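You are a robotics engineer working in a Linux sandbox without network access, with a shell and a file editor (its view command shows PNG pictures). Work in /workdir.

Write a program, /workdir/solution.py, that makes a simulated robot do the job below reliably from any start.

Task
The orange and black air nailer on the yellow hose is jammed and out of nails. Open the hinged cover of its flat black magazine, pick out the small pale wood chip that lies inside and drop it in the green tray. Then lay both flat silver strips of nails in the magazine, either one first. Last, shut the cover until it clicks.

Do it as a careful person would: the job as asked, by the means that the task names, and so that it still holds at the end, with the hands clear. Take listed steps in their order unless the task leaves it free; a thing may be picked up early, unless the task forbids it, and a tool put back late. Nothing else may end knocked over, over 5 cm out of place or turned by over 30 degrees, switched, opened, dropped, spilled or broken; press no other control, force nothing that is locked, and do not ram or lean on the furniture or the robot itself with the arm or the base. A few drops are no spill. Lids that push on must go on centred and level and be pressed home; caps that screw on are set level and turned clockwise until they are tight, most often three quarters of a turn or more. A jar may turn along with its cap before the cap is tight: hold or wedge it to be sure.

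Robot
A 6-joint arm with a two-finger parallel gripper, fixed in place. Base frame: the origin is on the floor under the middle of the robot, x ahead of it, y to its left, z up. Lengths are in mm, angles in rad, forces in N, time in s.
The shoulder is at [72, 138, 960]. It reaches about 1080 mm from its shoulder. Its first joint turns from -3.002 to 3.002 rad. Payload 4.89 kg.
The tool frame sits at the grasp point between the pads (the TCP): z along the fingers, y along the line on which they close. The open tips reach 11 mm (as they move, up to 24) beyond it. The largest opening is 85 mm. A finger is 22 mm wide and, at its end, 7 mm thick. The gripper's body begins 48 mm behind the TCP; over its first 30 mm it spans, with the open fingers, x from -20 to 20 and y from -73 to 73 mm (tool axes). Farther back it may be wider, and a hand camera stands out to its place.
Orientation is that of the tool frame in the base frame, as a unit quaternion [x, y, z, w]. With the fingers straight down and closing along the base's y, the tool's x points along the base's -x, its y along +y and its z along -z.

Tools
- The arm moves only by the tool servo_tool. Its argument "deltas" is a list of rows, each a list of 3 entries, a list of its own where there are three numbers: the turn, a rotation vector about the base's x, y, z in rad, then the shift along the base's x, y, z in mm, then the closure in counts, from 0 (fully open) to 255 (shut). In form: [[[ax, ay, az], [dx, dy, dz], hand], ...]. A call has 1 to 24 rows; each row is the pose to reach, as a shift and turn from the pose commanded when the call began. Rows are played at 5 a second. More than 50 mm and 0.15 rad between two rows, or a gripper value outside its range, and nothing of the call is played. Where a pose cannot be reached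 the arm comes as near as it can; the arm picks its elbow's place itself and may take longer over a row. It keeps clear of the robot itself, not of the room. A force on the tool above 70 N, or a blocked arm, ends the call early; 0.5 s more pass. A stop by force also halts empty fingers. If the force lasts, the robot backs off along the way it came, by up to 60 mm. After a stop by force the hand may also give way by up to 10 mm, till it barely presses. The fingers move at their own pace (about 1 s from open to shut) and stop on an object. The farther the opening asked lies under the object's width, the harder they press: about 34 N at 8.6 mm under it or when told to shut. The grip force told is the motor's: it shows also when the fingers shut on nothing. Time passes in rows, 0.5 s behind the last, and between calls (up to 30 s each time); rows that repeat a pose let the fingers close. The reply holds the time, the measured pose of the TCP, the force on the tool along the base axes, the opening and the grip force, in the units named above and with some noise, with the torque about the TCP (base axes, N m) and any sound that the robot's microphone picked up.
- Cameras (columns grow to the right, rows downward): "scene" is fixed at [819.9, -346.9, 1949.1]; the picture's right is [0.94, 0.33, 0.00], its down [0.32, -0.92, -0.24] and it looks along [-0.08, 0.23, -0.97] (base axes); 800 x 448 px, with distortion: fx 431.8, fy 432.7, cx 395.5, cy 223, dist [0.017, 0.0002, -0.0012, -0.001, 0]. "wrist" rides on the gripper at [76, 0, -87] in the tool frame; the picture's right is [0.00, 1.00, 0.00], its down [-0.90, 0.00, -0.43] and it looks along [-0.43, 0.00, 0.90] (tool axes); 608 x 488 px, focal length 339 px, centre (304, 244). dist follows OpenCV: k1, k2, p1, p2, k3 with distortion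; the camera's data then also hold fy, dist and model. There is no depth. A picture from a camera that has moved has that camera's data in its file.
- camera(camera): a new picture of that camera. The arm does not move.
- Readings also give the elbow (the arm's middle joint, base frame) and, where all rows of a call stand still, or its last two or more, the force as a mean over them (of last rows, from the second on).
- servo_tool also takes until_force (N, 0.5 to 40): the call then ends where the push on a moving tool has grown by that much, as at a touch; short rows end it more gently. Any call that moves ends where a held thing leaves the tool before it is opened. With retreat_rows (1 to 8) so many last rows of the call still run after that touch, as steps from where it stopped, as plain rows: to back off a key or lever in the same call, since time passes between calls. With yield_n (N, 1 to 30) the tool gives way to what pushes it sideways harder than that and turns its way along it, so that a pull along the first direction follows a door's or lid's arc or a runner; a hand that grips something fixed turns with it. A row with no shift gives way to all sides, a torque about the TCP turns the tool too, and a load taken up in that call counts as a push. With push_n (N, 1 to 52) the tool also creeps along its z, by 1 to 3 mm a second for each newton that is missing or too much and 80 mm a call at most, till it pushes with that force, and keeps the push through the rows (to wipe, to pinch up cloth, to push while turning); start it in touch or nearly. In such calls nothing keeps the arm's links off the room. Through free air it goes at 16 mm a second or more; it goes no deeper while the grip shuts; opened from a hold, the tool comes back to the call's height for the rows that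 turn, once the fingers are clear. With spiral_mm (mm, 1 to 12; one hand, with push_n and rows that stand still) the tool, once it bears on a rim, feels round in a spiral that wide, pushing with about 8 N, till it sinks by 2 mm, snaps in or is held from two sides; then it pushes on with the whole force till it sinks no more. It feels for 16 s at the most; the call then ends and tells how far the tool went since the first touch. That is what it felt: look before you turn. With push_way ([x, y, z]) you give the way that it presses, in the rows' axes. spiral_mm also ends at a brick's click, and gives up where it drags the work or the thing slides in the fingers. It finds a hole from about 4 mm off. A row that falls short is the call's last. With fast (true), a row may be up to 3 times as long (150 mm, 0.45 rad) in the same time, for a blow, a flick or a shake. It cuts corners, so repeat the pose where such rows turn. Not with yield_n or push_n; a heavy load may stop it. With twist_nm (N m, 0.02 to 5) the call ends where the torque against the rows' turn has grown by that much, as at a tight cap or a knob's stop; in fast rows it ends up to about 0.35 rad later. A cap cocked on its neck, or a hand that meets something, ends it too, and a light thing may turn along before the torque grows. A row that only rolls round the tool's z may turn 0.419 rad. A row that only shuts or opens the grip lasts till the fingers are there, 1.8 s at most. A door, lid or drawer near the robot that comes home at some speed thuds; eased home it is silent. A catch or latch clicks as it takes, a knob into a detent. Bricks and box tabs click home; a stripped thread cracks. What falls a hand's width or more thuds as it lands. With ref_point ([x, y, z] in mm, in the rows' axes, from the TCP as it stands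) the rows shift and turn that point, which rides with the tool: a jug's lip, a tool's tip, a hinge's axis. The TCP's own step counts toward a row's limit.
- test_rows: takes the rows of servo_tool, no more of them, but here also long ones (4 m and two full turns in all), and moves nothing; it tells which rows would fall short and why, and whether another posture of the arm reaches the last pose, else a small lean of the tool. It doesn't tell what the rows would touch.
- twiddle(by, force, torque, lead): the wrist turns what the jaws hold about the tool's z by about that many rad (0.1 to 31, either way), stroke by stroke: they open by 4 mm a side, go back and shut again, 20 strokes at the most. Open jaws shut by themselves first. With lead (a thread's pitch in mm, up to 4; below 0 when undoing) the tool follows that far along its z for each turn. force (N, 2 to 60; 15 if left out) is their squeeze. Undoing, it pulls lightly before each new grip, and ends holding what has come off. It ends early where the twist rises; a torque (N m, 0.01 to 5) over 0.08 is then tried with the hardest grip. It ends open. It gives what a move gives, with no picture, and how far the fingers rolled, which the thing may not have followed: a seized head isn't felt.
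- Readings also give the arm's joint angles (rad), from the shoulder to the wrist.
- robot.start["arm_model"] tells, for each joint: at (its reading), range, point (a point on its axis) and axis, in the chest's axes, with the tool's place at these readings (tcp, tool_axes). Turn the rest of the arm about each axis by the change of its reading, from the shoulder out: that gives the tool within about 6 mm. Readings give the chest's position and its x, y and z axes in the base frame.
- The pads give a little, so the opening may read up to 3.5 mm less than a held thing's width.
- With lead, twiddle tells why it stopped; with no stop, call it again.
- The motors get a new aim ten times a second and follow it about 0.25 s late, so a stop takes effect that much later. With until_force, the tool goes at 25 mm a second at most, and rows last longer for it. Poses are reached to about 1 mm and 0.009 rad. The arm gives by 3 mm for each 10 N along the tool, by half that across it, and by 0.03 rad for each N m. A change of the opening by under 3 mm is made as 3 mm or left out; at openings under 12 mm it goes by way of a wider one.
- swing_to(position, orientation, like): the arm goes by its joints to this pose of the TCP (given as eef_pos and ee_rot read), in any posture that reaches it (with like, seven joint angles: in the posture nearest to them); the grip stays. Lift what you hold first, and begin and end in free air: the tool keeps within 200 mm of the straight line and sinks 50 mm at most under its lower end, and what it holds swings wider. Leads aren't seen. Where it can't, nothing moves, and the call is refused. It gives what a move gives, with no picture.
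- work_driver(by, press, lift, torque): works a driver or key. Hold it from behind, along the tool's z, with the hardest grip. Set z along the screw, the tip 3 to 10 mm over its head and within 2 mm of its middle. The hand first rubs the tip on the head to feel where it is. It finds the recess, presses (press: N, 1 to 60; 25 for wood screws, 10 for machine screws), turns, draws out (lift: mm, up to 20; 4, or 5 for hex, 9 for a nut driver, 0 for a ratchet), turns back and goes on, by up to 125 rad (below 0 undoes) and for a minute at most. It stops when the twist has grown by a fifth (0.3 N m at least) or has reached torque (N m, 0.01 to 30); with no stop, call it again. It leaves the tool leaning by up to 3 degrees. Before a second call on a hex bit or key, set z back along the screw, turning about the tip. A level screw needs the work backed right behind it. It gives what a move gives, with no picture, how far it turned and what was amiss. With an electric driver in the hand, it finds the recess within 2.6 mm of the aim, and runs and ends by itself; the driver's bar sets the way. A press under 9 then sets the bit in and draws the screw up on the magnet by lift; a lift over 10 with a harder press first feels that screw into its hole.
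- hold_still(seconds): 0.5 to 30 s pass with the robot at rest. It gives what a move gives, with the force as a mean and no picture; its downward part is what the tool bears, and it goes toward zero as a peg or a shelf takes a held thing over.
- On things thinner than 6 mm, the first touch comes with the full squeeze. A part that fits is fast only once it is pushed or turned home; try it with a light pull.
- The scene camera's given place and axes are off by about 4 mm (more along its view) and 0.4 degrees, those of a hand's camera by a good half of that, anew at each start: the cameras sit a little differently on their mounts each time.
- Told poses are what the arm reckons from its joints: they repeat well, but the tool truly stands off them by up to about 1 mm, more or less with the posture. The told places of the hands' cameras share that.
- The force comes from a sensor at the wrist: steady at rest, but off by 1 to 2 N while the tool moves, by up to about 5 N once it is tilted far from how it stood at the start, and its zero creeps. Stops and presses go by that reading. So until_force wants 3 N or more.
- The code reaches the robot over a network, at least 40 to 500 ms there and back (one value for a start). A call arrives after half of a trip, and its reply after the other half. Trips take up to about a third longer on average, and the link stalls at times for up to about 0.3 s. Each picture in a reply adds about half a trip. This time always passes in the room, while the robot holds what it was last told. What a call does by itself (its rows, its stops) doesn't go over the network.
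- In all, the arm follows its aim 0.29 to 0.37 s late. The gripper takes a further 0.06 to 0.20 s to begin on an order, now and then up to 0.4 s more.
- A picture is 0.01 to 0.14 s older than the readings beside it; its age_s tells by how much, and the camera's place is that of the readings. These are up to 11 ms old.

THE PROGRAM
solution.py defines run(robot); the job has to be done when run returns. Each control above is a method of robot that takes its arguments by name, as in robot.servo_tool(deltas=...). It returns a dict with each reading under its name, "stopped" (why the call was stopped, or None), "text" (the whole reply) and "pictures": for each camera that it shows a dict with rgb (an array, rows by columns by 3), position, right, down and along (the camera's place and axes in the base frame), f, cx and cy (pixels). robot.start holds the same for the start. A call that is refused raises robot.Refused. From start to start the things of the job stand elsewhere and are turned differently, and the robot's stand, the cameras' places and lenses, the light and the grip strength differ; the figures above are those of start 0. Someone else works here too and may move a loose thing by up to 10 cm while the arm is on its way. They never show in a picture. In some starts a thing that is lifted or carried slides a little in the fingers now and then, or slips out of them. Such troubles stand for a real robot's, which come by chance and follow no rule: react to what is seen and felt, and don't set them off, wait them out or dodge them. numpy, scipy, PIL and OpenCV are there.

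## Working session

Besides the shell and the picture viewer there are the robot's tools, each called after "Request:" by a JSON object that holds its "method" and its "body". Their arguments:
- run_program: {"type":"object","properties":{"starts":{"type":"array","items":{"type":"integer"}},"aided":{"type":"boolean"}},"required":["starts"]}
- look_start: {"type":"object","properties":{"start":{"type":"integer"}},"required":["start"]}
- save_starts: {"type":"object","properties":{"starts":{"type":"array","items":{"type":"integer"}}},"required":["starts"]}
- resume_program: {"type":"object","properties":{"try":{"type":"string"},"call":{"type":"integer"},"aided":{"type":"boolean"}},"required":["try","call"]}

Start 0 reads:
time_s: 0.0
eef_pos: [462.5, 100.2, 1196.1]
ee_rot: [0.0, 1.0, 0.0, 0.0]
wrist_force: [0.0, 0.0, 0.0]
moment: [0.0, 0.0, 0.0]
gripper_width: 85.1
grasp_force: 0.0
joint angles: [-0.086, -0.223, 0.0, 1.632, 1.408, 1.571, -0.084]
elbow: [-34.1, 14.9, 1374.0]
chest position: [-0.1, -0.0, 959.9]
chest axes: [[1.0, 0.0, 0.0], [0.0, 1.0, 0.0], [0.0, 0.0, 1.0]]
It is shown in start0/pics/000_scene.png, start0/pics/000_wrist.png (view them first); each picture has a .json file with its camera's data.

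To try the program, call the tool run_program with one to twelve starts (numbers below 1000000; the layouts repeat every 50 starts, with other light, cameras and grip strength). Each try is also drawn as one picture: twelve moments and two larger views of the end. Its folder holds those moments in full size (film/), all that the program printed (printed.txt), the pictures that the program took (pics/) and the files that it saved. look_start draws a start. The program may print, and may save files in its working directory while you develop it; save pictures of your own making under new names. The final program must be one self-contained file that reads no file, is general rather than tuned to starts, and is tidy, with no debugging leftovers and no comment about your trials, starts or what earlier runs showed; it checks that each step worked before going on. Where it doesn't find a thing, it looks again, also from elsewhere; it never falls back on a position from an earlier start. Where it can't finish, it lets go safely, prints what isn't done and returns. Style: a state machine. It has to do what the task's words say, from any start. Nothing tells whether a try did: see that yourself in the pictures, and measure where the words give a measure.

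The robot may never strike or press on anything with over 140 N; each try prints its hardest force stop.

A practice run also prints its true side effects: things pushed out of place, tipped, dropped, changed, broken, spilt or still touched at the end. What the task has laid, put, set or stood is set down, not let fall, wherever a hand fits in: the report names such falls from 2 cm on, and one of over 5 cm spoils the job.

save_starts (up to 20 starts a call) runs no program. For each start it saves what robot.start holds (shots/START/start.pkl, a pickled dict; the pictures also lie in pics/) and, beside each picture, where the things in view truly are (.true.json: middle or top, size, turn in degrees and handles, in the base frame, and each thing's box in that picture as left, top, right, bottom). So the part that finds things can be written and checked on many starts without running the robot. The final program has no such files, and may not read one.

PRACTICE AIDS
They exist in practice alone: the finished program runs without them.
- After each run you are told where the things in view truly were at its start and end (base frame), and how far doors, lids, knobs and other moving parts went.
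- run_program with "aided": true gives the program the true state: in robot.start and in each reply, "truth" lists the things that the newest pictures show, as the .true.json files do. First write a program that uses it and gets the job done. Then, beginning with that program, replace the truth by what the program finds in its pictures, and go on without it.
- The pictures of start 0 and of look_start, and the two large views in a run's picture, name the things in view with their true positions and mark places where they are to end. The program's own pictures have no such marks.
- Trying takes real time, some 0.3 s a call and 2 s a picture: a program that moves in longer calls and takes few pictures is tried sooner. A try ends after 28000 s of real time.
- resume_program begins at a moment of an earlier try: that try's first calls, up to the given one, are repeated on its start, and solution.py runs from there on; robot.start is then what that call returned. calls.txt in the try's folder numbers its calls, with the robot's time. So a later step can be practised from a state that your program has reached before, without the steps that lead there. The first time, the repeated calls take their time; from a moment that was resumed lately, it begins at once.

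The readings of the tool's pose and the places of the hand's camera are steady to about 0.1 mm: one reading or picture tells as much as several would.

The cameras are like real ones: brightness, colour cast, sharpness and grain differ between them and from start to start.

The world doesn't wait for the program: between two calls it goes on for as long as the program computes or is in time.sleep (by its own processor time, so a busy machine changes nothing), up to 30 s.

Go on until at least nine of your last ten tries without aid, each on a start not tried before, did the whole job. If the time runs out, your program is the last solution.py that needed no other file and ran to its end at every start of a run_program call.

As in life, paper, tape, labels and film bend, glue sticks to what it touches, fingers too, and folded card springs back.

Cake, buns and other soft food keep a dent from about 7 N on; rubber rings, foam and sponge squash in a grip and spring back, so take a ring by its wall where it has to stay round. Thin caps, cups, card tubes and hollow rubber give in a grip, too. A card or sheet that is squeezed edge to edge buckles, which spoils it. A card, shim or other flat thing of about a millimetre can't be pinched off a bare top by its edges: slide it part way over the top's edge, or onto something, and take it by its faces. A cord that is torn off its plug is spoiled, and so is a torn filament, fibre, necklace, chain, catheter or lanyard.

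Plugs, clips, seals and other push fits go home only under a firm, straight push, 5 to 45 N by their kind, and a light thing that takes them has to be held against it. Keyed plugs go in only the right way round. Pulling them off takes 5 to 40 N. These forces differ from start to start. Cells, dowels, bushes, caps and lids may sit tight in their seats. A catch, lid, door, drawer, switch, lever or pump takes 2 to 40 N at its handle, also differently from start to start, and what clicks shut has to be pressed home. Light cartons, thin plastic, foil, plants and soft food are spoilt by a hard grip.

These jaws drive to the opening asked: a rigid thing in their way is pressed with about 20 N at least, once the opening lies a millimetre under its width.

```bash
cd /workdir; ls -laR . | head -50; cat start0/pics/*.json; nproc; free -g; python3 -c "import sys,numpy,scipy,cv2,PIL;print(sys.version,numpy.__version__,scipy.__version__,cv2.__version__,PIL.__version__)"
```

```text
.:
total 16
drwxr-xr-x  4 agent agent 4096 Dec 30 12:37 .
drwxr-xr-x 22 root  root  4096 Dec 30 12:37 ..
drwxr-xr-x  2 agent agent 4096 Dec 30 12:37 pics
drwxr-xr-x  3 agent agent 4096 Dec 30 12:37 start0

./pics:
total 8
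drwxr-xr-x 2 agent agent 4096 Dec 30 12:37 .
drwxr-xr-x 4 agent agent 4096 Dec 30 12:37 ..

./start0:
total 12
drwxr-xr-x 3 agent agent 4096 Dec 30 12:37 .
drwxr-xr-x 4 agent agent 4096 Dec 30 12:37 ..
drwxr-xr-x 2 agent agent 4096 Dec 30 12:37 pics

./start0/pics:
total 740
drwxr-xr-x 2 agent agent   4096 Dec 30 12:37 .
drwxr-xr-x 3 agent agent   4096 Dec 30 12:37 ..
-rw-r--r-- 1 agent agent    272 Jan  1  1970 000_scene.json
-rw-r--r-- 1 agent agent 419124 Jan  1  1970 000_scene.png
-rw-r--r-- 1 agent agent    193 Jan  1  1970 000_wrist.json
-rw-r--r-- 1 agent agent 318190 Jan  1  1970 000_wrist.png
{"position": [819.9, -346.9, 1949.1], "right": [0.945, 0.3272, 0.0], "down": [0.3177, -0.9176, -0.2388], "along": [-0.0781, 0.2256, -0.9711], "f": 431.8, "cx": 395.5, "cy": 223.0, "fy": 432.7, "dist": [0.017, 0.0002, -0.0012, -0.001, 0], "model": "radial", "age_s": 0.089}{"position": [386.2, 99.9, 1282.7], "right": [-0.0004, 1.0, 0.0014], "down": [0.9026, -0.0003, 0.4305], "along": [0.4305, 0.0015, -0.9026], "f": 338.6, "cx": 304.0, "cy": 244.0, "age_s": 0.045}2
               total        used        free      shared  buff/cache   available
Mem:               3           0           3           0           0           3
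Swap:              0           0           0
3.13.15 (main, Aug  5 2026, 12:25:43) [GCC 15.3.0] 2.3.5 1.16.1 4.12.0 12.3.0
```

View /workdir/start0/pics/000_scene.png

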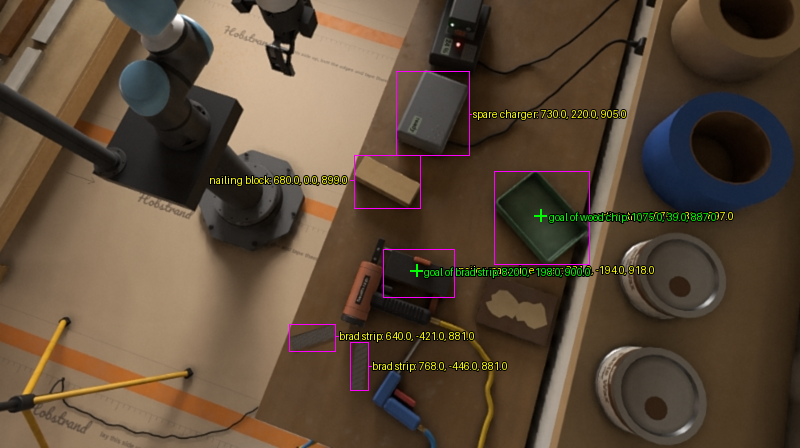

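View /workdir/start0/pics/000_wrist.png

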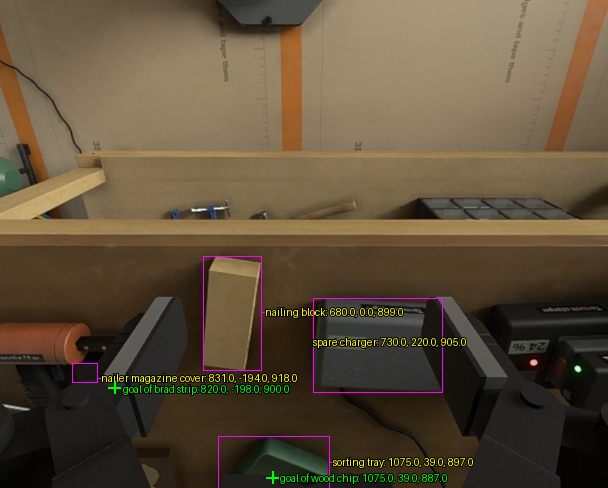

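Request:
{"method": "save_starts", "body": {"starts": [0,1,2,3,4,5,6,7,8,9,10,11,12,13,14,15,16,17,18,19]}}

```text
shots/0: start.pkl, pics/000_scene.true.json, pics/000_wrist.true.json
shots/1: start.pkl, pics/000_scene.true.json, pics/000_wrist.true.json
shots/2: start.pkl, pics/000_scene.true.json, pics/000_wrist.true.json
shots/3: start.pkl, pics/000_scene.true.json, pics/000_wrist.true.json
shots/4: start.pkl, pics/000_scene.true.json, pics/000_wrist.true.json
shots/5: start.pkl, pics/000_scene.true.json, pics/000_wrist.true.json
shots/6: start.pkl, pics/000_scene.true.json, pics/000_wrist.true.json
shots/7: start.pkl, pics/000_scene.true.json, pics/000_wrist.true.json
shots/8: start.pkl, pics/000_scene.true.json, pics/000_wrist.true.json
shots/9: start.pkl, pics/000_scene.true.json, pics/000_wrist.true.json
shots/10: start.pkl, pics/000_scene.true.json, pics/000_wrist.true.json
shots/11: start.pkl, pics/000_scene.true.json, pics/000_wrist.true.json
shots/12: start.pkl, pics/000_scene.true.json, pics/000_wrist.true.json
shots/13: start.pkl, pics/000_scene.true.json, pics/000_wrist.true.json
shots/14: start.pkl, pics/000_scene.true.json, pics/000_wrist.true.json
shots/15: start.pkl, pics/000_scene.true.json, pics/000_wrist.true.json
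shots/16: start.pkl, pics/000_scene.true.json, pics/000_wrist.true.json
shots/17: start.pkl, pics/000_scene.true.json, pics/000_wrist.true.json
shots/18: start.pkl, pics/000_scene.true.json, pics/000_wrist.true.json
shots/19: start.pkl, pics/000_scene.true.json, pics/000_wrist.true.json
```

```bash
cd /workdir; ls -R shots/0; cat shots/0/pics/000_scene.true.json; echo; python3 -c "
import pickle
d=pickle.load(open('shots/0/start.pkl','rb'))
for k,v in d.items():
    if k=='pictures':
        for c,p in v.items(): print(c,{a:(b if a!='rgb' else b.shape) for a,b in p.items()})
    else: print(k,':',v)
"
```

```text
shots/0:
pics
start.pkl

shots/0/pics:
000_scene.json
000_scene.png
000_scene.true.json
000_wrist.json
000_wrist.png
000_wrist.true.json
{"time_s": 0.0, "things": [{"name": "nailer magazine cover", "centre": [831.0, -194.0, 918.0], "handles": [[830.0, -170.0, 929.0]], "moves": "turns", "axis": [1.0, 0.0, 0.0], "pivot": [820.0, -230.0, 918.0], "now": -0.0, "shut_open": [0.0, 95.0], "box": [383, 249, 454, 297]}, {"name": "sorting tray", "centre": [1075.0, 39.0, 897.0], "size": [200.0, 140.0, 35.0], "yaw": -33.0, "tilt": 0, "foot_top_z": [880.0, 915.0], "box": [494, 171, 589, 264]}, {"name": "brad strip", "centre": [768.0, -446.0, 881.0], "size": [32.0, 105.0, 2.0], "yaw": -166.0, "tilt": 0, "foot_top_z": [880.0, 882.0], "box": [350, 342, 368, 390]}, {"name": "nailer magazine", "top": [820.0, -198.0, 900.0], "size": [54.0, 160.0], "yaw": 90.0}, {"name": "brad strip", "centre": [640.0, -421.0, 881.0], "size": [32.0, 105.0, 2.0], "yaw": 126.0, "tilt": 0, "foot_top_z": [880.0, 882.0], "box": [289, 324, 335, 351]}, {"name": "nailing block", "centre": [680.0, 0.0, 899.0], "size": [160.0, 60.0, 38.0], "yaw": -10.0, "tilt": 0, "foot_top_z": [880.0, 918.0], "box": [354,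 155, 420, 208]}, {"name": "spare charger", "centre": [730.0, 220.0, 905.0], "size": [200.0, 130.0, 50.0], "yaw": -94.0, "tilt": 0, "foot_top_z": [880.0, 930.0], "box": [396, 71, 469, 155]}]}
stopped : None
text : time_s: 0.0
eef_pos: [462.5, 100.2, 1196.1]
ee_rot: [0.0, 1.0, 0.0, 0.0]
wrist_force: [0.0, 0.0, 0.0]
moment: [0.0, 0.0, 0.0]
gripper_width: 85.1
grasp_force: 0.0
joint angles: [-0.086, -0.223, 0.0, 1.632, 1.408, 1.571, -0.084]
elbow: [-34.1, 14.9, 1374.0]
chest position: [-0.1, -0.0, 959.9]
chest axes: [[1.0, 0.0, 0.0], [0.0, 1.0, 0.0], [0.0, 0.0, 1.0]]
time_s : 0.0
eef_pos : [462.5, 100.2, 1196.1]
ee_rot : [0.0, 1.0, 0.0, 0.0]
wrist_force : [0.0, 0.0, 0.0]
moment : [0.0, 0.0, 0.0]
gripper_width : 85.1
grasp_force : 0.0
joint angles : [-0.086, -0.223, 0.0, 1.632, 1.408, 1.571, -0.084]
elbow : [-34.1, 14.9, 1374.0]
chest position : [-0.1, -0.0, 959.9]
chest axes : [[1.0, 0.0, 0.0], [0.0, 1.0, 0.0], [0.0, 0.0, 1.0]]
scene {'position': array([ 819.9, -346.9, 1949.1]), 'right': array([0.945 , 0.3272, 0.    ]), 'down': array([ 0.3177, -0.9176, -0.2388]), 'along': array([-0.0781,  0.2256, -0.9711]), 'f': 431.8, 'cx': 395.5, 'cy': 223.0, 'fy': 432.7, 'dist': array([ 0.017 ,  0.0002, -0.0012, -0.001 ,  0.    ]), 'model': 'radial', 'age_s': 0.089, 'rgb': (448, 800, 3)}
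wrist {'position': array([ 386.2,   99.9, 1282.7]), 'right': array([-4.0e-04,  1.0e+00,  1.4e-03]), 'down': array([ 9.026e-01, -3.000e-04,  4.305e-01]), 'along': array([ 0.4305,  0.0015, -0.9026]), 'f': 338.6, 'cx': 304.0, 'cy': 244.0, 'age_s': 0.045, 'rgb': (488, 608, 3)}
arm_model : {'at': [-0.08465, -0.2241, 0.0, 1.63136, 1.40796, 1.57097, -0.0843], 'range': [[-2.96706, 2.96706], [-1.65806, 1.95477], [0.0, 0.0], [0.03491, 2.86234], [-1.15192, 4.76475], [-2.96706, 2.96706], [-3.05433, 3.05433]], 'point': [[60.0, 0.0, 0.0], [71.7, 137.5, 0.0], [71.7, 137.5, 0.0], [-33.5, 15.0, 414.4], [351.9, -17.8, 478.2], [362.6, 108.8, 478.2], [462.3, 100.3, 378.2]], 'axis': [[0.0, 0.0, 1.0], [0.0846, 0.9964, 0.0], [0.0, 0.0, 0.0], [0.0846, 0.9964, 0.0], [-0.0846, -0.9964, 0.0], [-0.9964, 0.0846, -0.0007], [0.0007, -0.0002, -1.0]], 'slides': [False, False, False, False, False, False, False], 'tcp': [462.4, 100.3, 236.2], 'tool_axes': [[-1.0, 0.0004, -0.0007], [0.0004, 1.0, -0.0002], [0.0007, -0.0002, -1.0]]}
```

Request:
{"method": "save_starts", "body": {"starts": [20,21,22,23,24,25,26,27,28,29]}}

```text
shots/20: start.pkl, pics/000_scene.true.json, pics/000_wrist.true.json
shots/21: start.pkl, pics/000_scene.true.json, pics/000_wrist.true.json
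shots/22: start.pkl, pics/000_scene.true.json, pics/000_wrist.true.json
shots/23: start.pkl, pics/000_scene.true.json, pics/000_wrist.true.json
shots/24: start.pkl, pics/000_scene.true.json, pics/000_wrist.true.json
shots/25: start.pkl, pics/000_scene.true.json, pics/000_wrist.true.json
shots/26: start.pkl, pics/000_scene.true.json, pics/000_wrist.true.json
shots/27: start.pkl, pics/000_scene.true.json, pics/000_wrist.true.json
shots/28: start.pkl, pics/000_scene.true.json, pics/000_wrist.true.json
shots/29: start.pkl, pics/000_scene.true.json, pics/000_wrist.true.json
```

```bash
cd /workdir; cat > summ.py <<'E'
import json,pickle,glob,numpy as np,cv2
ims=[]
for s in range(30):
    t=json.load(open(f'shots/{s}/pics/000_scene.true.json'))
    d=pickle.load(open(f'shots/{s}/start.pkl','rb'))
    print('---',s,d['eef_pos'],d['chest position'],d['scene']['position'] if 'scene' in d else d['pictures']['scene']['position'])
    for th in t['things']:
        print('   ',{k:v for k,v in th.items() if k not in('box','moves','shut_open','now','tilt','foot_top_z')})
E
python3 summ.py | head -150; python3 -c "
import pickle
d=pickle.load(open('/workdir/shots/0/start.pkl','rb'));print(d.keys())"
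```

```text
--- 0 [462.5, 100.2, 1196.1] [-0.1, -0.0, 959.9] [ 819.9 -346.9 1949.1]
    {'name': 'nailer magazine cover', 'centre': [831.0, -194.0, 918.0], 'handles': [[830.0, -170.0, 929.0]], 'axis': [1.0, 0.0, 0.0], 'pivot': [820.0, -230.0, 918.0]}
    {'name': 'sorting tray', 'centre': [1075.0, 39.0, 897.0], 'size': [200.0, 140.0, 35.0], 'yaw': -33.0}
    {'name': 'brad strip', 'centre': [768.0, -446.0, 881.0], 'size': [32.0, 105.0, 2.0], 'yaw': -166.0}
    {'name': 'nailer magazine', 'top': [820.0, -198.0, 900.0], 'size': [54.0, 160.0], 'yaw': 90.0}
    {'name': 'brad strip', 'centre': [640.0, -421.0, 881.0], 'size': [32.0, 105.0, 2.0], 'yaw': 126.0}
    {'name': 'nailing block', 'centre': [680.0, 0.0, 899.0], 'size': [160.0, 60.0, 38.0], 'yaw': -10.0}
    {'name': 'spare charger', 'centre': [730.0, 220.0, 905.0], 'size': [200.0, 130.0, 50.0], 'yaw': -94.0}
--- 1 [532.0, 176.3, 1183.1] [-0.2, 0.0, 960.0] [ 707.6 -333.  1932.1]
    {'name': 'nailer magazine cover', 'centre': [831.0, -144.0, 918.0], 'handles': [[830.0, -120.0, 929.0]], 'axis': [1.0, 0.0, 0.0], 'pivot': [820.0, -180.0, 918.0]}
    {'name': 'sorting tray', 'centre': [1072.0, 50.0, 897.0], 'size': [200.0, 140.0, 35.0], 'yaw': -165.0}
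    {'name': 'brad strip', 'centre': [602.0, -385.0, 881.0], 'size': [32.0, 105.0, 2.0], 'yaw': -167.0}
    {'name': 'nailer magazine', 'top': [820.0, -148.0, 900.0], 'size': [54.0, 160.0], 'yaw': 90.0}
    {'name': 'brad strip', 'centre': [739.0, -404.0, 881.0], 'size': [32.0, 105.0, 2.0], 'yaw': 79.0}
    {'name': 'nailing block', 'centre': [680.0, 50.0, 899.0], 'size': [160.0, 60.0, 38.0], 'yaw': -10.0}
    {'name': 'spare charger', 'centre': [730.0, 270.0, 905.0], 'size': [200.0, 130.0, 50.0], 'yaw': -94.0}
    {'name': 'bench charger battery gauge button', 'centre': [751.0, 495.0, 970.0], 'axis': [-0.05, 1.0, 0.0]}
--- 2 [542.9, -139.8, 1164.0] [-0.1, 0.1, 960.0] [ 918.2   76.  1917.9]
    {'name': 'nailer magazine cover', 'centre': [881.0, -194.0, 918.0], 'handles': [[880.0, -170.0, 929.0]], 'axis': [1.0, 0.0, 0.0], 'pivot': [870.0, -230.0, 918.0]}
    {'name': 'sorting tray', 'centre': [1077.0, 48.0, 897.0], 'size': [200.0, 140.0, 35.0], 'yaw': 160.0}
    {'name': 'brad strip', 'centre': [677.0, -207.0, 881.0], 'size': [32.0, 105.0, 2.0], 'yaw': 128.0}
    {'name': 'nailer magazine', 'top': [870.0, -198.0, 900.0], 'size': [54.0, 160.0], 'yaw': 90.0}
    {'name': 'brad strip', 'centre': [700.0, -455.0, 881.0], 'size': [32.0, 105.0, 2.0], 'yaw': -90.0}
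    {'name': 'nailing block', 'centre': [730.0, 0.0, 899.0], 'size': [160.0, 60.0, 38.0], 'yaw': -10.0}
    {'name': 'brad nailer trigger', 'centre': [820.0, -258.0, 910.0], 'axis': [0.0, -1.0, -0.01]}
    {'name': 'brad nailer', 'centre': [853.0, -254.0, 909.0], 'size': [213.0, 224.0, 59.0], 'yaw': 90.0}
--- 3 [621.4, -86.6, 1149.4] [-0.0, -0.1, 960.2] [ 853.5 -273.1 1855.6]
    {'name': 'nailer magazine cover', 'centre': [781.0, -194.0, 918.0], 'handles': [[780.0, -170.0, 929.0]], 'axis': [1.0, 0.0, 0.0], 'pivot': [770.0, -230.0, 918.0]}
    {'name': 'sorting tray', 'centre': [856.0, -17.0, 897.0], 'size': [200.0, 140.0, 35.0], 'yaw': 5.0}
    {'name': 'brad strip', 'centre': [601.0, -455.0, 881.0], 'size': [32.0, 105.0, 2.0], 'yaw': 146.0}
    {'name': 'nailer magazine', 'top': [770.0, -198.0, 900.0], 'size': [54.0, 160.0], 'yaw': 90.0}
    {'name': 'brad strip', 'centre': [569.0, -283.0, 881.0], 'size': [32.0, 105.0, 2.0], 'yaw': 97.0}
    {'name': 'nailing block', 'centre': [630.0, 0.0, 899.0], 'size': [160.0, 60.0, 38.0], 'yaw': -10.0}
    {'name': 'brad nailer trigger', 'centre': [720.0, -258.0, 910.0], 'axis': [0.0, -1.0, -0.01]}
    {'name': 'brad nailer', 'centre': [753.0, -254.0, 909.0], 'size': [213.0, 224.0, 59.0], 'yaw': 90.0}
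    {'name': 'spare charger', 'centre': [680.0, 220.0, 905.0], 'size': [200.0, 130.0, 50.0], 'yaw': -94.0}
--- 4 [281.7, -357.9, 1213.9] [0.0, 0.1, 960.0] [ 748.4   51.  2051. ]
    {'name': 'nailer magazine cover', 'centre': [881.0, -144.0, 918.0], 'handles': [[880.0, -120.0, 929.0]], 'axis': [1.0, 0.0, 0.0], 'pivot': [870.0, -180.0, 918.0]}
    {'name': 'sorting tray', 'centre': [1074.0, 79.0, 897.0], 'size': [200.0, 140.0, 35.0], 'yaw': 126.0}
    {'name': 'brad strip', 'centre': [799.0, -351.0, 881.0], 'size': [32.0, 105.0, 2.0], 'yaw': 103.0}
    {'name': 'nailer magazine', 'top': [870.0, -148.0, 900.0], 'size': [54.0, 160.0], 'yaw': 90.0}
    {'name': 'brad strip', 'centre': [675.0, -292.0, 881.0], 'size': [32.0, 105.0, 2.0], 'yaw': -84.0}
--- 5 [551.1, -100.2, 1171.9] [-0.1, 0.2, 960.0] [ 905.  -455.  1871.9]
    {'name': 'nailer magazine cover', 'centre': [831.0, -144.0, 918.0], 'handles': [[830.0, -120.0, 929.0]], 'axis': [1.0, 0.0, 0.0], 'pivot': [820.0, -180.0, 918.0]}
    {'name': 'sorting tray', 'centre': [963.0, 77.0, 897.0], 'size': [200.0, 140.0, 35.0], 'yaw': 74.0}
    {'name': 'brad strip', 'centre': [629.0, -268.0, 881.0], 'size': [32.0, 105.0, 2.0], 'yaw': 150.0}
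    {'name': 'nailer magazine', 'top': [820.0, -148.0, 900.0], 'size': [54.0, 160.0], 'yaw': 90.0}
    {'name': 'brad strip', 'centre': [607.0, -470.0, 881.0], 'size': [32.0, 105.0, 2.0], 'yaw': 7.0}
    {'name': 'nailing block', 'centre': [680.0, 50.0, 899.0], 'size': [160.0, 60.0, 38.0], 'yaw': -10.0}
    {'name': 'brad nailer trigger', 'centre': [770.0, -208.0, 910.0], 'axis': [0.0, -1.0, -0.01]}
    {'name': 'brad nailer', 'centre': [803.0, -204.0, 909.0], 'size': [213.0, 224.0, 59.0], 'yaw': 90.0}
--- 6 [499.3, -261.5, 1199.1] [-0.0, 0.1, 959.9] [ 652.5 -384.4 1902.6]
    {'name': 'nailer magazine cover', 'centre': [581.0, -294.0, 918.0], 'handles': [[580.0, -270.0, 929.0]], 'axis': [1.0, 0.0, 0.0], 'pivot': [570.0, -330.0, 918.0]}
    {'name': 'sorting tray', 'centre': [852.0, -75.0, 897.0], 'size': [200.0, 140.0, 35.0], 'yaw': 72.0}
    {'name': 'brad strip', 'centre': [374.0, -384.0, 881.0], 'size': [32.0, 105.0, 2.0], 'yaw': 113.0}
    {'name': 'nailer magazine', 'top': [570.0, -298.0, 900.0], 'size': [54.0, 160.0], 'yaw': 90.0}
    {'name': 'brad strip', 'centre': [477.0, -590.0, 881.0], 'size': [32.0, 105.0, 2.0], 'yaw': 92.0}
    {'name': 'brad nailer trigger', 'centre': [520.0, -358.0, 910.0], 'axis': [0.0, -1.0, -0.01]}
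    {'name': 'brad nailer', 'centre': [553.0, -354.0, 909.0], 'size': [213.0, 224.0, 59.0], 'yaw': 90.0}
    {'name': 'nailing block', 'centre': [430.0, -100.0, 899.0], 'size': [160.0, 60.0, 38.0], 'yaw': -10.0}
    {'name': 'wax tin', 'centre': [810.0, -307.0, 1520.0], 'size': [80.0, 80.0, 40.0], 'yaw': -89.0}
--- 7 [305.6, -511.5, 1155.6] [-0.1, -0.1, 959.9] [ 383.7 -146.3 1895.9]
    {'name': 'nailer magazine cover', 'centre': [581.0, -394.0, 918.0], 'handles': [[580.0, -370.0, 929.0]], 'axis': [1.0, 0.0, 0.0], 'pivot': [570.0, -430.0, 918.0]}
    {'name': 'sorting tray', 'centre': [825.0, -175.0, 897.0], 'size': [200.0, 140.0, 35.0], 'yaw': -144.0}
    {'name': 'brad strip', 'centre': [440.0, -615.0, 881.0], 'size': [32.0, 105.0, 2.0], 'yaw': 91.0}
    {'name': 'nailer magazine', 'top': [570.0, -398.0, 900.0], 'size': [54.0, 160.0], 'yaw': 90.0}
    {'name': 'brad strip', 'centre': [364.0, -534.0, 881.0], 'size': [32.0, 105.0, 2.0], 'yaw': -15.0}
    {'name': 'brad nailer trigger', 'centre': [520.0, -458.0, 910.0], 'axis': [0.0, -1.0, -0.01]}
    {'name': 'brad nailer', 'centre': [553.0, -454.0, 909.0], 'size': [213.0, 224.0, 59.0], 'yaw': 90.0}
    {'name': 'nailing block', 'centre': [430.0, -200.0, 899.0], 'size': [160.0, 60.0, 38.0], 'yaw': -10.0}
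    {'name': 'blow gun', 'centre': [661.0, -635.0, 892.0], 'size': [180.0, 136.0, 24.0], 'yaw': 75.0}
--- 8 [473.9, 6.0, 1228.3] [-0.0, -0.1, 960.2] [ 713.8 -287.9 1943.7]
    {'name': 'nailer magazine cover', 'centre': [831.0, -194.0, 918.0], 'handles': [[830.0, -170.0, 929.0]], 'axis': [1.0, 0.0, 0.0], 'pivot': [820.0, -230.0, 918.0]}
    {'name': 'sorting tray', 'centre': [1080.0, 32.0, 897.0], 'size': [200.0, 140.0, 35.0], 'yaw': 88.0}
    {'name': 'brad strip', 'centre': [633.0, -285.0, 881.0], 'size': [32.0, 105.0, 2.0], 'yaw': -141.0}
    {'name': 'nailer magazine', 'top': [820.0, -198.0, 900.0], 'size': [54.0, 160.0], 'yaw': 90.0}
    {'name': 'brad strip', 'centre': [629.0, -455.0, 881.0], 'size': [32.0, 105.0, 2.0], 'yaw': -39.0}
    {'name': 'nailing block', 'centre': [680.0, 0.0, 899.0], 'size': [160.0, 60.0, 38.0], 'yaw': -10.0}
--- 9 [563.7, 148.5, 1134.3] [0.0, 0.0, 960.1] [ 845.2 -227.2 1971.3]
    {'name': 'nailer magazine cover', 'centre': [831.0, -94.0, 918.0], 'handles': [[830.0, -70.0, 929.0]], 'axis': [1.0, 0.0, 0.0], 'pivot': [820.0, -130.0, 918.0]}
    {'name': 'sorting tray', 'centre': [1068.0, 99.0, 897.0], 'size': [200.0, 140.0, 35.0], 'yaw': 97.0}
    {'name': 'brad strip', 'centre': [617.0, -165.0, 881.0], 'size': [32.0, 105.0, 2.0], 'yaw': -47.0}
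    {'name': 'nailer magazine', 'top': [820.0, -98.0, 900.0], 'size': [54.0, 160.0], 'yaw': 90.0}
    {'name': 'brad strip', 'centre': [609.0, -414.0, 881.0], 'size': [32.0, 105.0, 2.0], 'yaw': -177.0}
    {'name': 'nailing block', 'centre': [680.0, 100.0, 899.0], 'size': [160.0, 60.0, 38.0], 'yaw': -10.0}
    {'name': 'spare charger', 'centre': [730.0, 320.0, 905.0], 'size': [200.0, 130.0, 50.0], 'yaw': -94.0}
    {'name': 'brad nailer trigger', 'centre': [770.0, -158.0, 910.0], 'axis': [0.0, -1.0, -0.01]}
    {'name': 'brad nailer', 'centre': [803.0, -154.0, 909.0], 'size': [213.0, 224.0, 59.0], 'yaw': 90.0}
--- 10 [511.7, -229.1, 1178.0] [-0.1, -0.1, 959.9] [ 818.7 -260.1 1879.3]
    {'name': 'nailer magazine cover', 'centre': [781.0, -144.0, 918.0], 'handles': [[780.0, -120.0, 929.0]], 'axis': [1.0, 0.0, 0.0], 'pivot': [770.0, -180.0, 918.0]}
    {'name': 'sorting tray', 'centre': [987.0, 43.0, 897.0], 'size': [200.0, 140.0, 35.0], 'yaw': -90.0}
    {'name': 'brad strip', 'centre': [575.0, -282.0, 881.0], 'size': [32.0, 105.0, 2.0], 'yaw': 39.0}
    {'name': 'nailer magazine', 'top': [770.0, -148.0, 900.0], 'size': [54.0, 160.0], 'yaw': 90.0}
    {'name': 'brad strip', 'centre': [684.0, -422.0, 881.0], 'size': [32.0, 105.0, 2.0], 'yaw': 120.0}
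    {'name': 'brad nailer trigger', 'centre': [720.0, -208.0, 910.0], 'axis': [0.0, -1.0, -0.01]}
    {'name': 'brad nailer', 'centre': [753.0, -204.0, 909.0], 'size': [213.0, 224.0, 59.0], 'yaw': 90.0}
    {'name': 'nailing block', 'centre': [630.0, 50.0, 899.0], 'size': [160.0, 60.0, 38.0], 'yaw': -10.0}
--- 11 [494.8, -262.9, 1178.7] [-0.0, -0.1, 959.9] [ 926.9  212.6 2153.4]
    {'name': 'nailer magazine cover', 'centre': [781.0, -144.0, 918.0], 'handles': [[780.0, -120.0, 929.0]], 'axis': [1.0, 0.0, 0.0], 'pivot': [770.0, -180.0, 918.0]}
    {'name': 'sorting tray', 'centre': [910.0, 50.0, 897.0], 'size': [200.0, 140.0, 35.0], 'yaw': -75.0}
    {'name': 'brad strip', 'centre': [664.0, -404.0, 881.0], 'size': [32.0, 105.0, 2.0], 'yaw': -129.0}
    {'name': 'nailer magazine', 'top': [770.0, -148.0, 900.0], 'size': [54.0, 160.0], 'yaw': 90.0}
    {'name': 'brad strip', 'centre': [572.0, -252.0, 881.0], 'size': [32.0, 105.0, 2.0], 'yaw': -32.0}
    {'name': 'brad nailer trigger', 'centre': [720.0, -208.0, 910.0], 'axis': [0.0, -1.0, -0.01]}
    {'name': 'brad nailer', 'centre': [753.0, -204.0, 909.0], 'size': [213.0, 224.0, 59.0], 'yaw': 90.0}
    {'name': 'nailing block', 'centre': [630.0, 50.0, 899.0], 'size': [160.0, 60.0, 38.0], 'yaw': -10.0}
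--- 12 [558.0, 52.8, 1145.4] [-0.0, -0.1, 959.9] [ 786.2  274.3 1873.3]
    {'name': 'nailer magazine cover', 'centre': [831.0, -94.0, 918.0], 'handles': [[830.0, -70.0, 929.0]], 'axis': [1.0, 0.0, 0.0], 'pivot': [820.0, -130.0, 918.0]}
    {'name': 'sorting tray', 'centre': [991.0, 127.0, 897.0], 'size': [200.0, 140.0, 35.0], 'yaw': -146.0}
    {'name': 'brad strip', 'centre': [622.0, -193.0, 881.0], 'size': [32.0, 105.0, 2.0], 'yaw': 13.0}
    {'name': 'nailer magazine', 'top': [820.0, -98.0, 900.0], 'size': [54.0, 160.0], 'yaw': 90.0}
    {'name': 'brad strip', 'centre': [682.0, -387.0, 881.0], 'size': [32.0, 105.0, 2.0], 'yaw': 87.0}
    {'name': 'nailing block', 'centre': [680.0, 100.0, 899.0], 'size': [160.0, 60.0, 38.0], 'yaw': -10.0}
    {'name': 'brad nailer trigger', 'centre': [770.0, -158.0, 910.0], 'axis': [0.0, -1.0, -0.01]}
    {'name': 'brad nailer', 'centre': [803.0, -154.0, 909.0], 'size': [213.0, 224.0, 59.0], 'yaw': 90.0}
    {'name': 'spare charger', 'centre': [730.0, 320.0, 905.0], 'size': [200.0, 130.0, 50.0], 'yaw': -94.0}
--- 13 [560.0, -20.9, 1198.1] [0.1, 0.1, 960.0] [ 797.7 -139.3 1875.5]
    {'name': 'nailer magazine cover', 'centre': [781.0, -194.0, 918.0], 'handles': [[780.0, -170.0, 929.0]], 'axis': [1.0, 0.0, 0.0], 'pivot': [770.0, -230.0, 918.0]}
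    {'name': 'sorting tray', 'centre': [929.0, 41.0, 897.0], 'size': [200.0, 140.0, 35.0], 'yaw': -155.0}
    {'name': 'brad strip', 'centre': [569.0, -302.0, 881.0], 'size': [32.0, 105.0, 2.0], 'yaw': 174.0}
    {'name': 'nailer magazine', 'top': [770.0, -198.0, 900.0], 'size': [54.0, 160.0], 'yaw': 90.0}
    {'name': 'brad strip', 'centre': [683.0, -429.0, 881.0], 'size': [32.0, 105.0, 2.0], 'yaw': -167.0}
    {'name': 'nailing block', 'centre': [630.0, 0.0, 899.0], 'size': [160.0, 60.0, 38.0], 'yaw': -10.0}
    {'name': 'spare charger', 'centre': [680.0, 220.0, 905.0], 'size': [200.0, 130.0, 50.0], 'yaw': -94.0}
    {'name': 'brad nailer trigger', 'centre': [720.0, -258.0, 910.0], 'axis': [0.0, -1.0, -0.01]}
    {'name': 'brad nailer', 'centre': [753.0, -254.0, 909.0], 'size': [213.0, 224.0, 59.0], 'yaw': 90.0}
--- 14 [489.0, -330.7, 1164.3] [-0.1, -0.0, 959.9] [ 658.8 -335.1 1858. ]
    {'name': 'nailer magazine cover', 'centre': [831.0, -194.0, 918.0], 'handles': [[830.0, -170.0, 929.0]], 'axis': [1.0, 0.0, 0.0], 'pivot': [820.0, -230.0, 918.0]}
    {'name': 'sorting tray', 'centre': [985.0, 36.0, 897.0], 'size': [200.0, 140.0, 35.0], 'yaw': -172.0}
    {'name': 'brad strip', 'centre': [600.0, -186.0, 881.0], 'size': [32.0, 105.0, 2.0], 'yaw': -12.0}
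    {'name': 'nailer magazine', 'top': [820.0, -198.0, 900.0], 'size': [54.0, 160.0], 'yaw': 90.0}
    {'name': 'brad strip', 'centre': [771.0, -458.0, 881.0], 'size': [32.0, 105.0, 2.0], 'yaw': -168.0}
    {'name': 'brad nailer trigger', 'centre': [770.0, -258.0, 910.0], 'axis': [0.0, -1.0, -0.01]}
    {'name': 'brad nailer', 'centre': [803.0, -254.0, 909.0], 'size': [213.0, 224.0, 59.0], 'yaw': 90.0}
--- 15 [258.6, -446.6, 1153.8] [0.1, 0.1, 959.9] [ 571.7 -141.7 2008.6]
    {'name': 'nailer magazine cover', 'centre': [831.0, -194.0, 918.0], 'handles': [[830.0, -170.0, 929.0]], 'axis': [1.0, 0.0, 0.0], 'pivot': [820.0, -230.0, 918.0]}
    {'name': 'sorting tray', 'centre': [983.0, 55.0, 897.0], 'size': [200.0, 140.0, 35.0], 'yaw': -2.0}
    {'name': 'brad strip', 'centre': [629.0, -278.0, 881.0], 'size': [32.0, 105.0, 2.0], 'yaw': -141.0}
    {'name': 'nailer magazine', 'top': [820.0, -198.0, 900.0], 'size': [54.0, 160.0], 'yaw': 90.0}
    {'name': 'brad strip', 'centre': [658.0, -432.0, 881.0], 'size': [32.0, 105.0, 2.0], 'yaw': -44.0}
--- 16 [538.1, 155.3, 1187.9] [0.0, -0.1, 960.0] [ 632.6 -120.5 1892.8]
    {'name': 'nailer magazine cover', 'centre': [831.0, -144.0, 918.0], 'handles': [[830.0, -120.0, 929.0]], 'axis': [1.0, 0.0, 0.0], 'pivot': [820.0, -180.0, 918.0]}
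    {'name': 'sorting tray', 'centre': [957.0, 23.0, 897.0], 'size': [200.0, 140.0, 35.0], 'yaw': -166.0}
    {'name': 'brad strip', 'centre': [650.0, -360.0, 881.0], 'size': [32.0, 105.0, 2.0], 'yaw': -88.0}
    {'name': 'nailer magazine', 'top': [820.0, -148.0, 900.0], 'size': [54.0, 160.0], 'yaw': 90.0}
    {'name': 'brad strip', 'centre': [684.0, -422.0, 881.0], 'size': [32.0, 105.0, 2.0], 'yaw': 89.0}
    {'name': 'nailing block', 'centre': [680.0, 50.0, 899.0], 'size': [160.0, 60.0, 38.0], 'yaw': -10.0}
    {'name': 'spare charger', 'centre': [730.0, 270.0, 905.0], 'size': [200.0, 130.0, 50.0], 'yaw': -94.0}
--- 17 [417.9, -373.3, 1172.8] [-0.0, -0.1, 960.1] [ 595.2 -326.1 1941.2]
    {'name': 'nailer magazine cover', 'centre': [831.0, -194.0, 918.0], 'handles': [[830.0, -170.0, 929.0]], 'axis': [1.0, 0.0, 0.0], 'pivot': [820.0, -230.0, 918.0]}
dict_keys(['stopped', 'text', 'time_s', 'eef_pos', 'ee_rot', 'wrist_force', 'moment', 'gripper_width', 'grasp_force', 'joint angles', 'elbow', 'chest position', 'chest axes', 'pictures', 'arm_model'])Traceback (most recent call last):
  File "/workdir/summ.py", line 8, in <module>
    print('   ',{k:v for k,v in th.items() if k not in('box','moves','shut_open','now','tilt','foot_top_z')})
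    ~~~~~^^^^^^^^^^^^^^^^^^^^^^^^^^^^^^^^^^^^^^^^^^^^^^^^^^^^^^^^^^^^^^^^^^^^^^^^^^^^^^^^^^^^^^^^^^^^^^^^^^^^
BrokenPipeError: [Errno 32] Broken pipe
```

```bash
cd /workdir; mkdir -p v; python3 -c "
import cv2,numpy as np
for g in range(2):
    ims=[cv2.imread(f'shots/{s}/pics/000_scene.png') for s in range(g*6,g*6+6)]
    cv2.imwrite(f'v/m{g}.png',np.vstack([np.hstack(ims[i:i+2]) for i in (0,2,4)]))
im=cv2.imread('shots/0/pics/000_scene.png')
cv2.imwrite('v/z.png',cv2.resize(im[200:420,270:560],None,fx=4,fy=4,interpolation=cv2.INTER_CUBIC))
"
```

```text
(no output)
```

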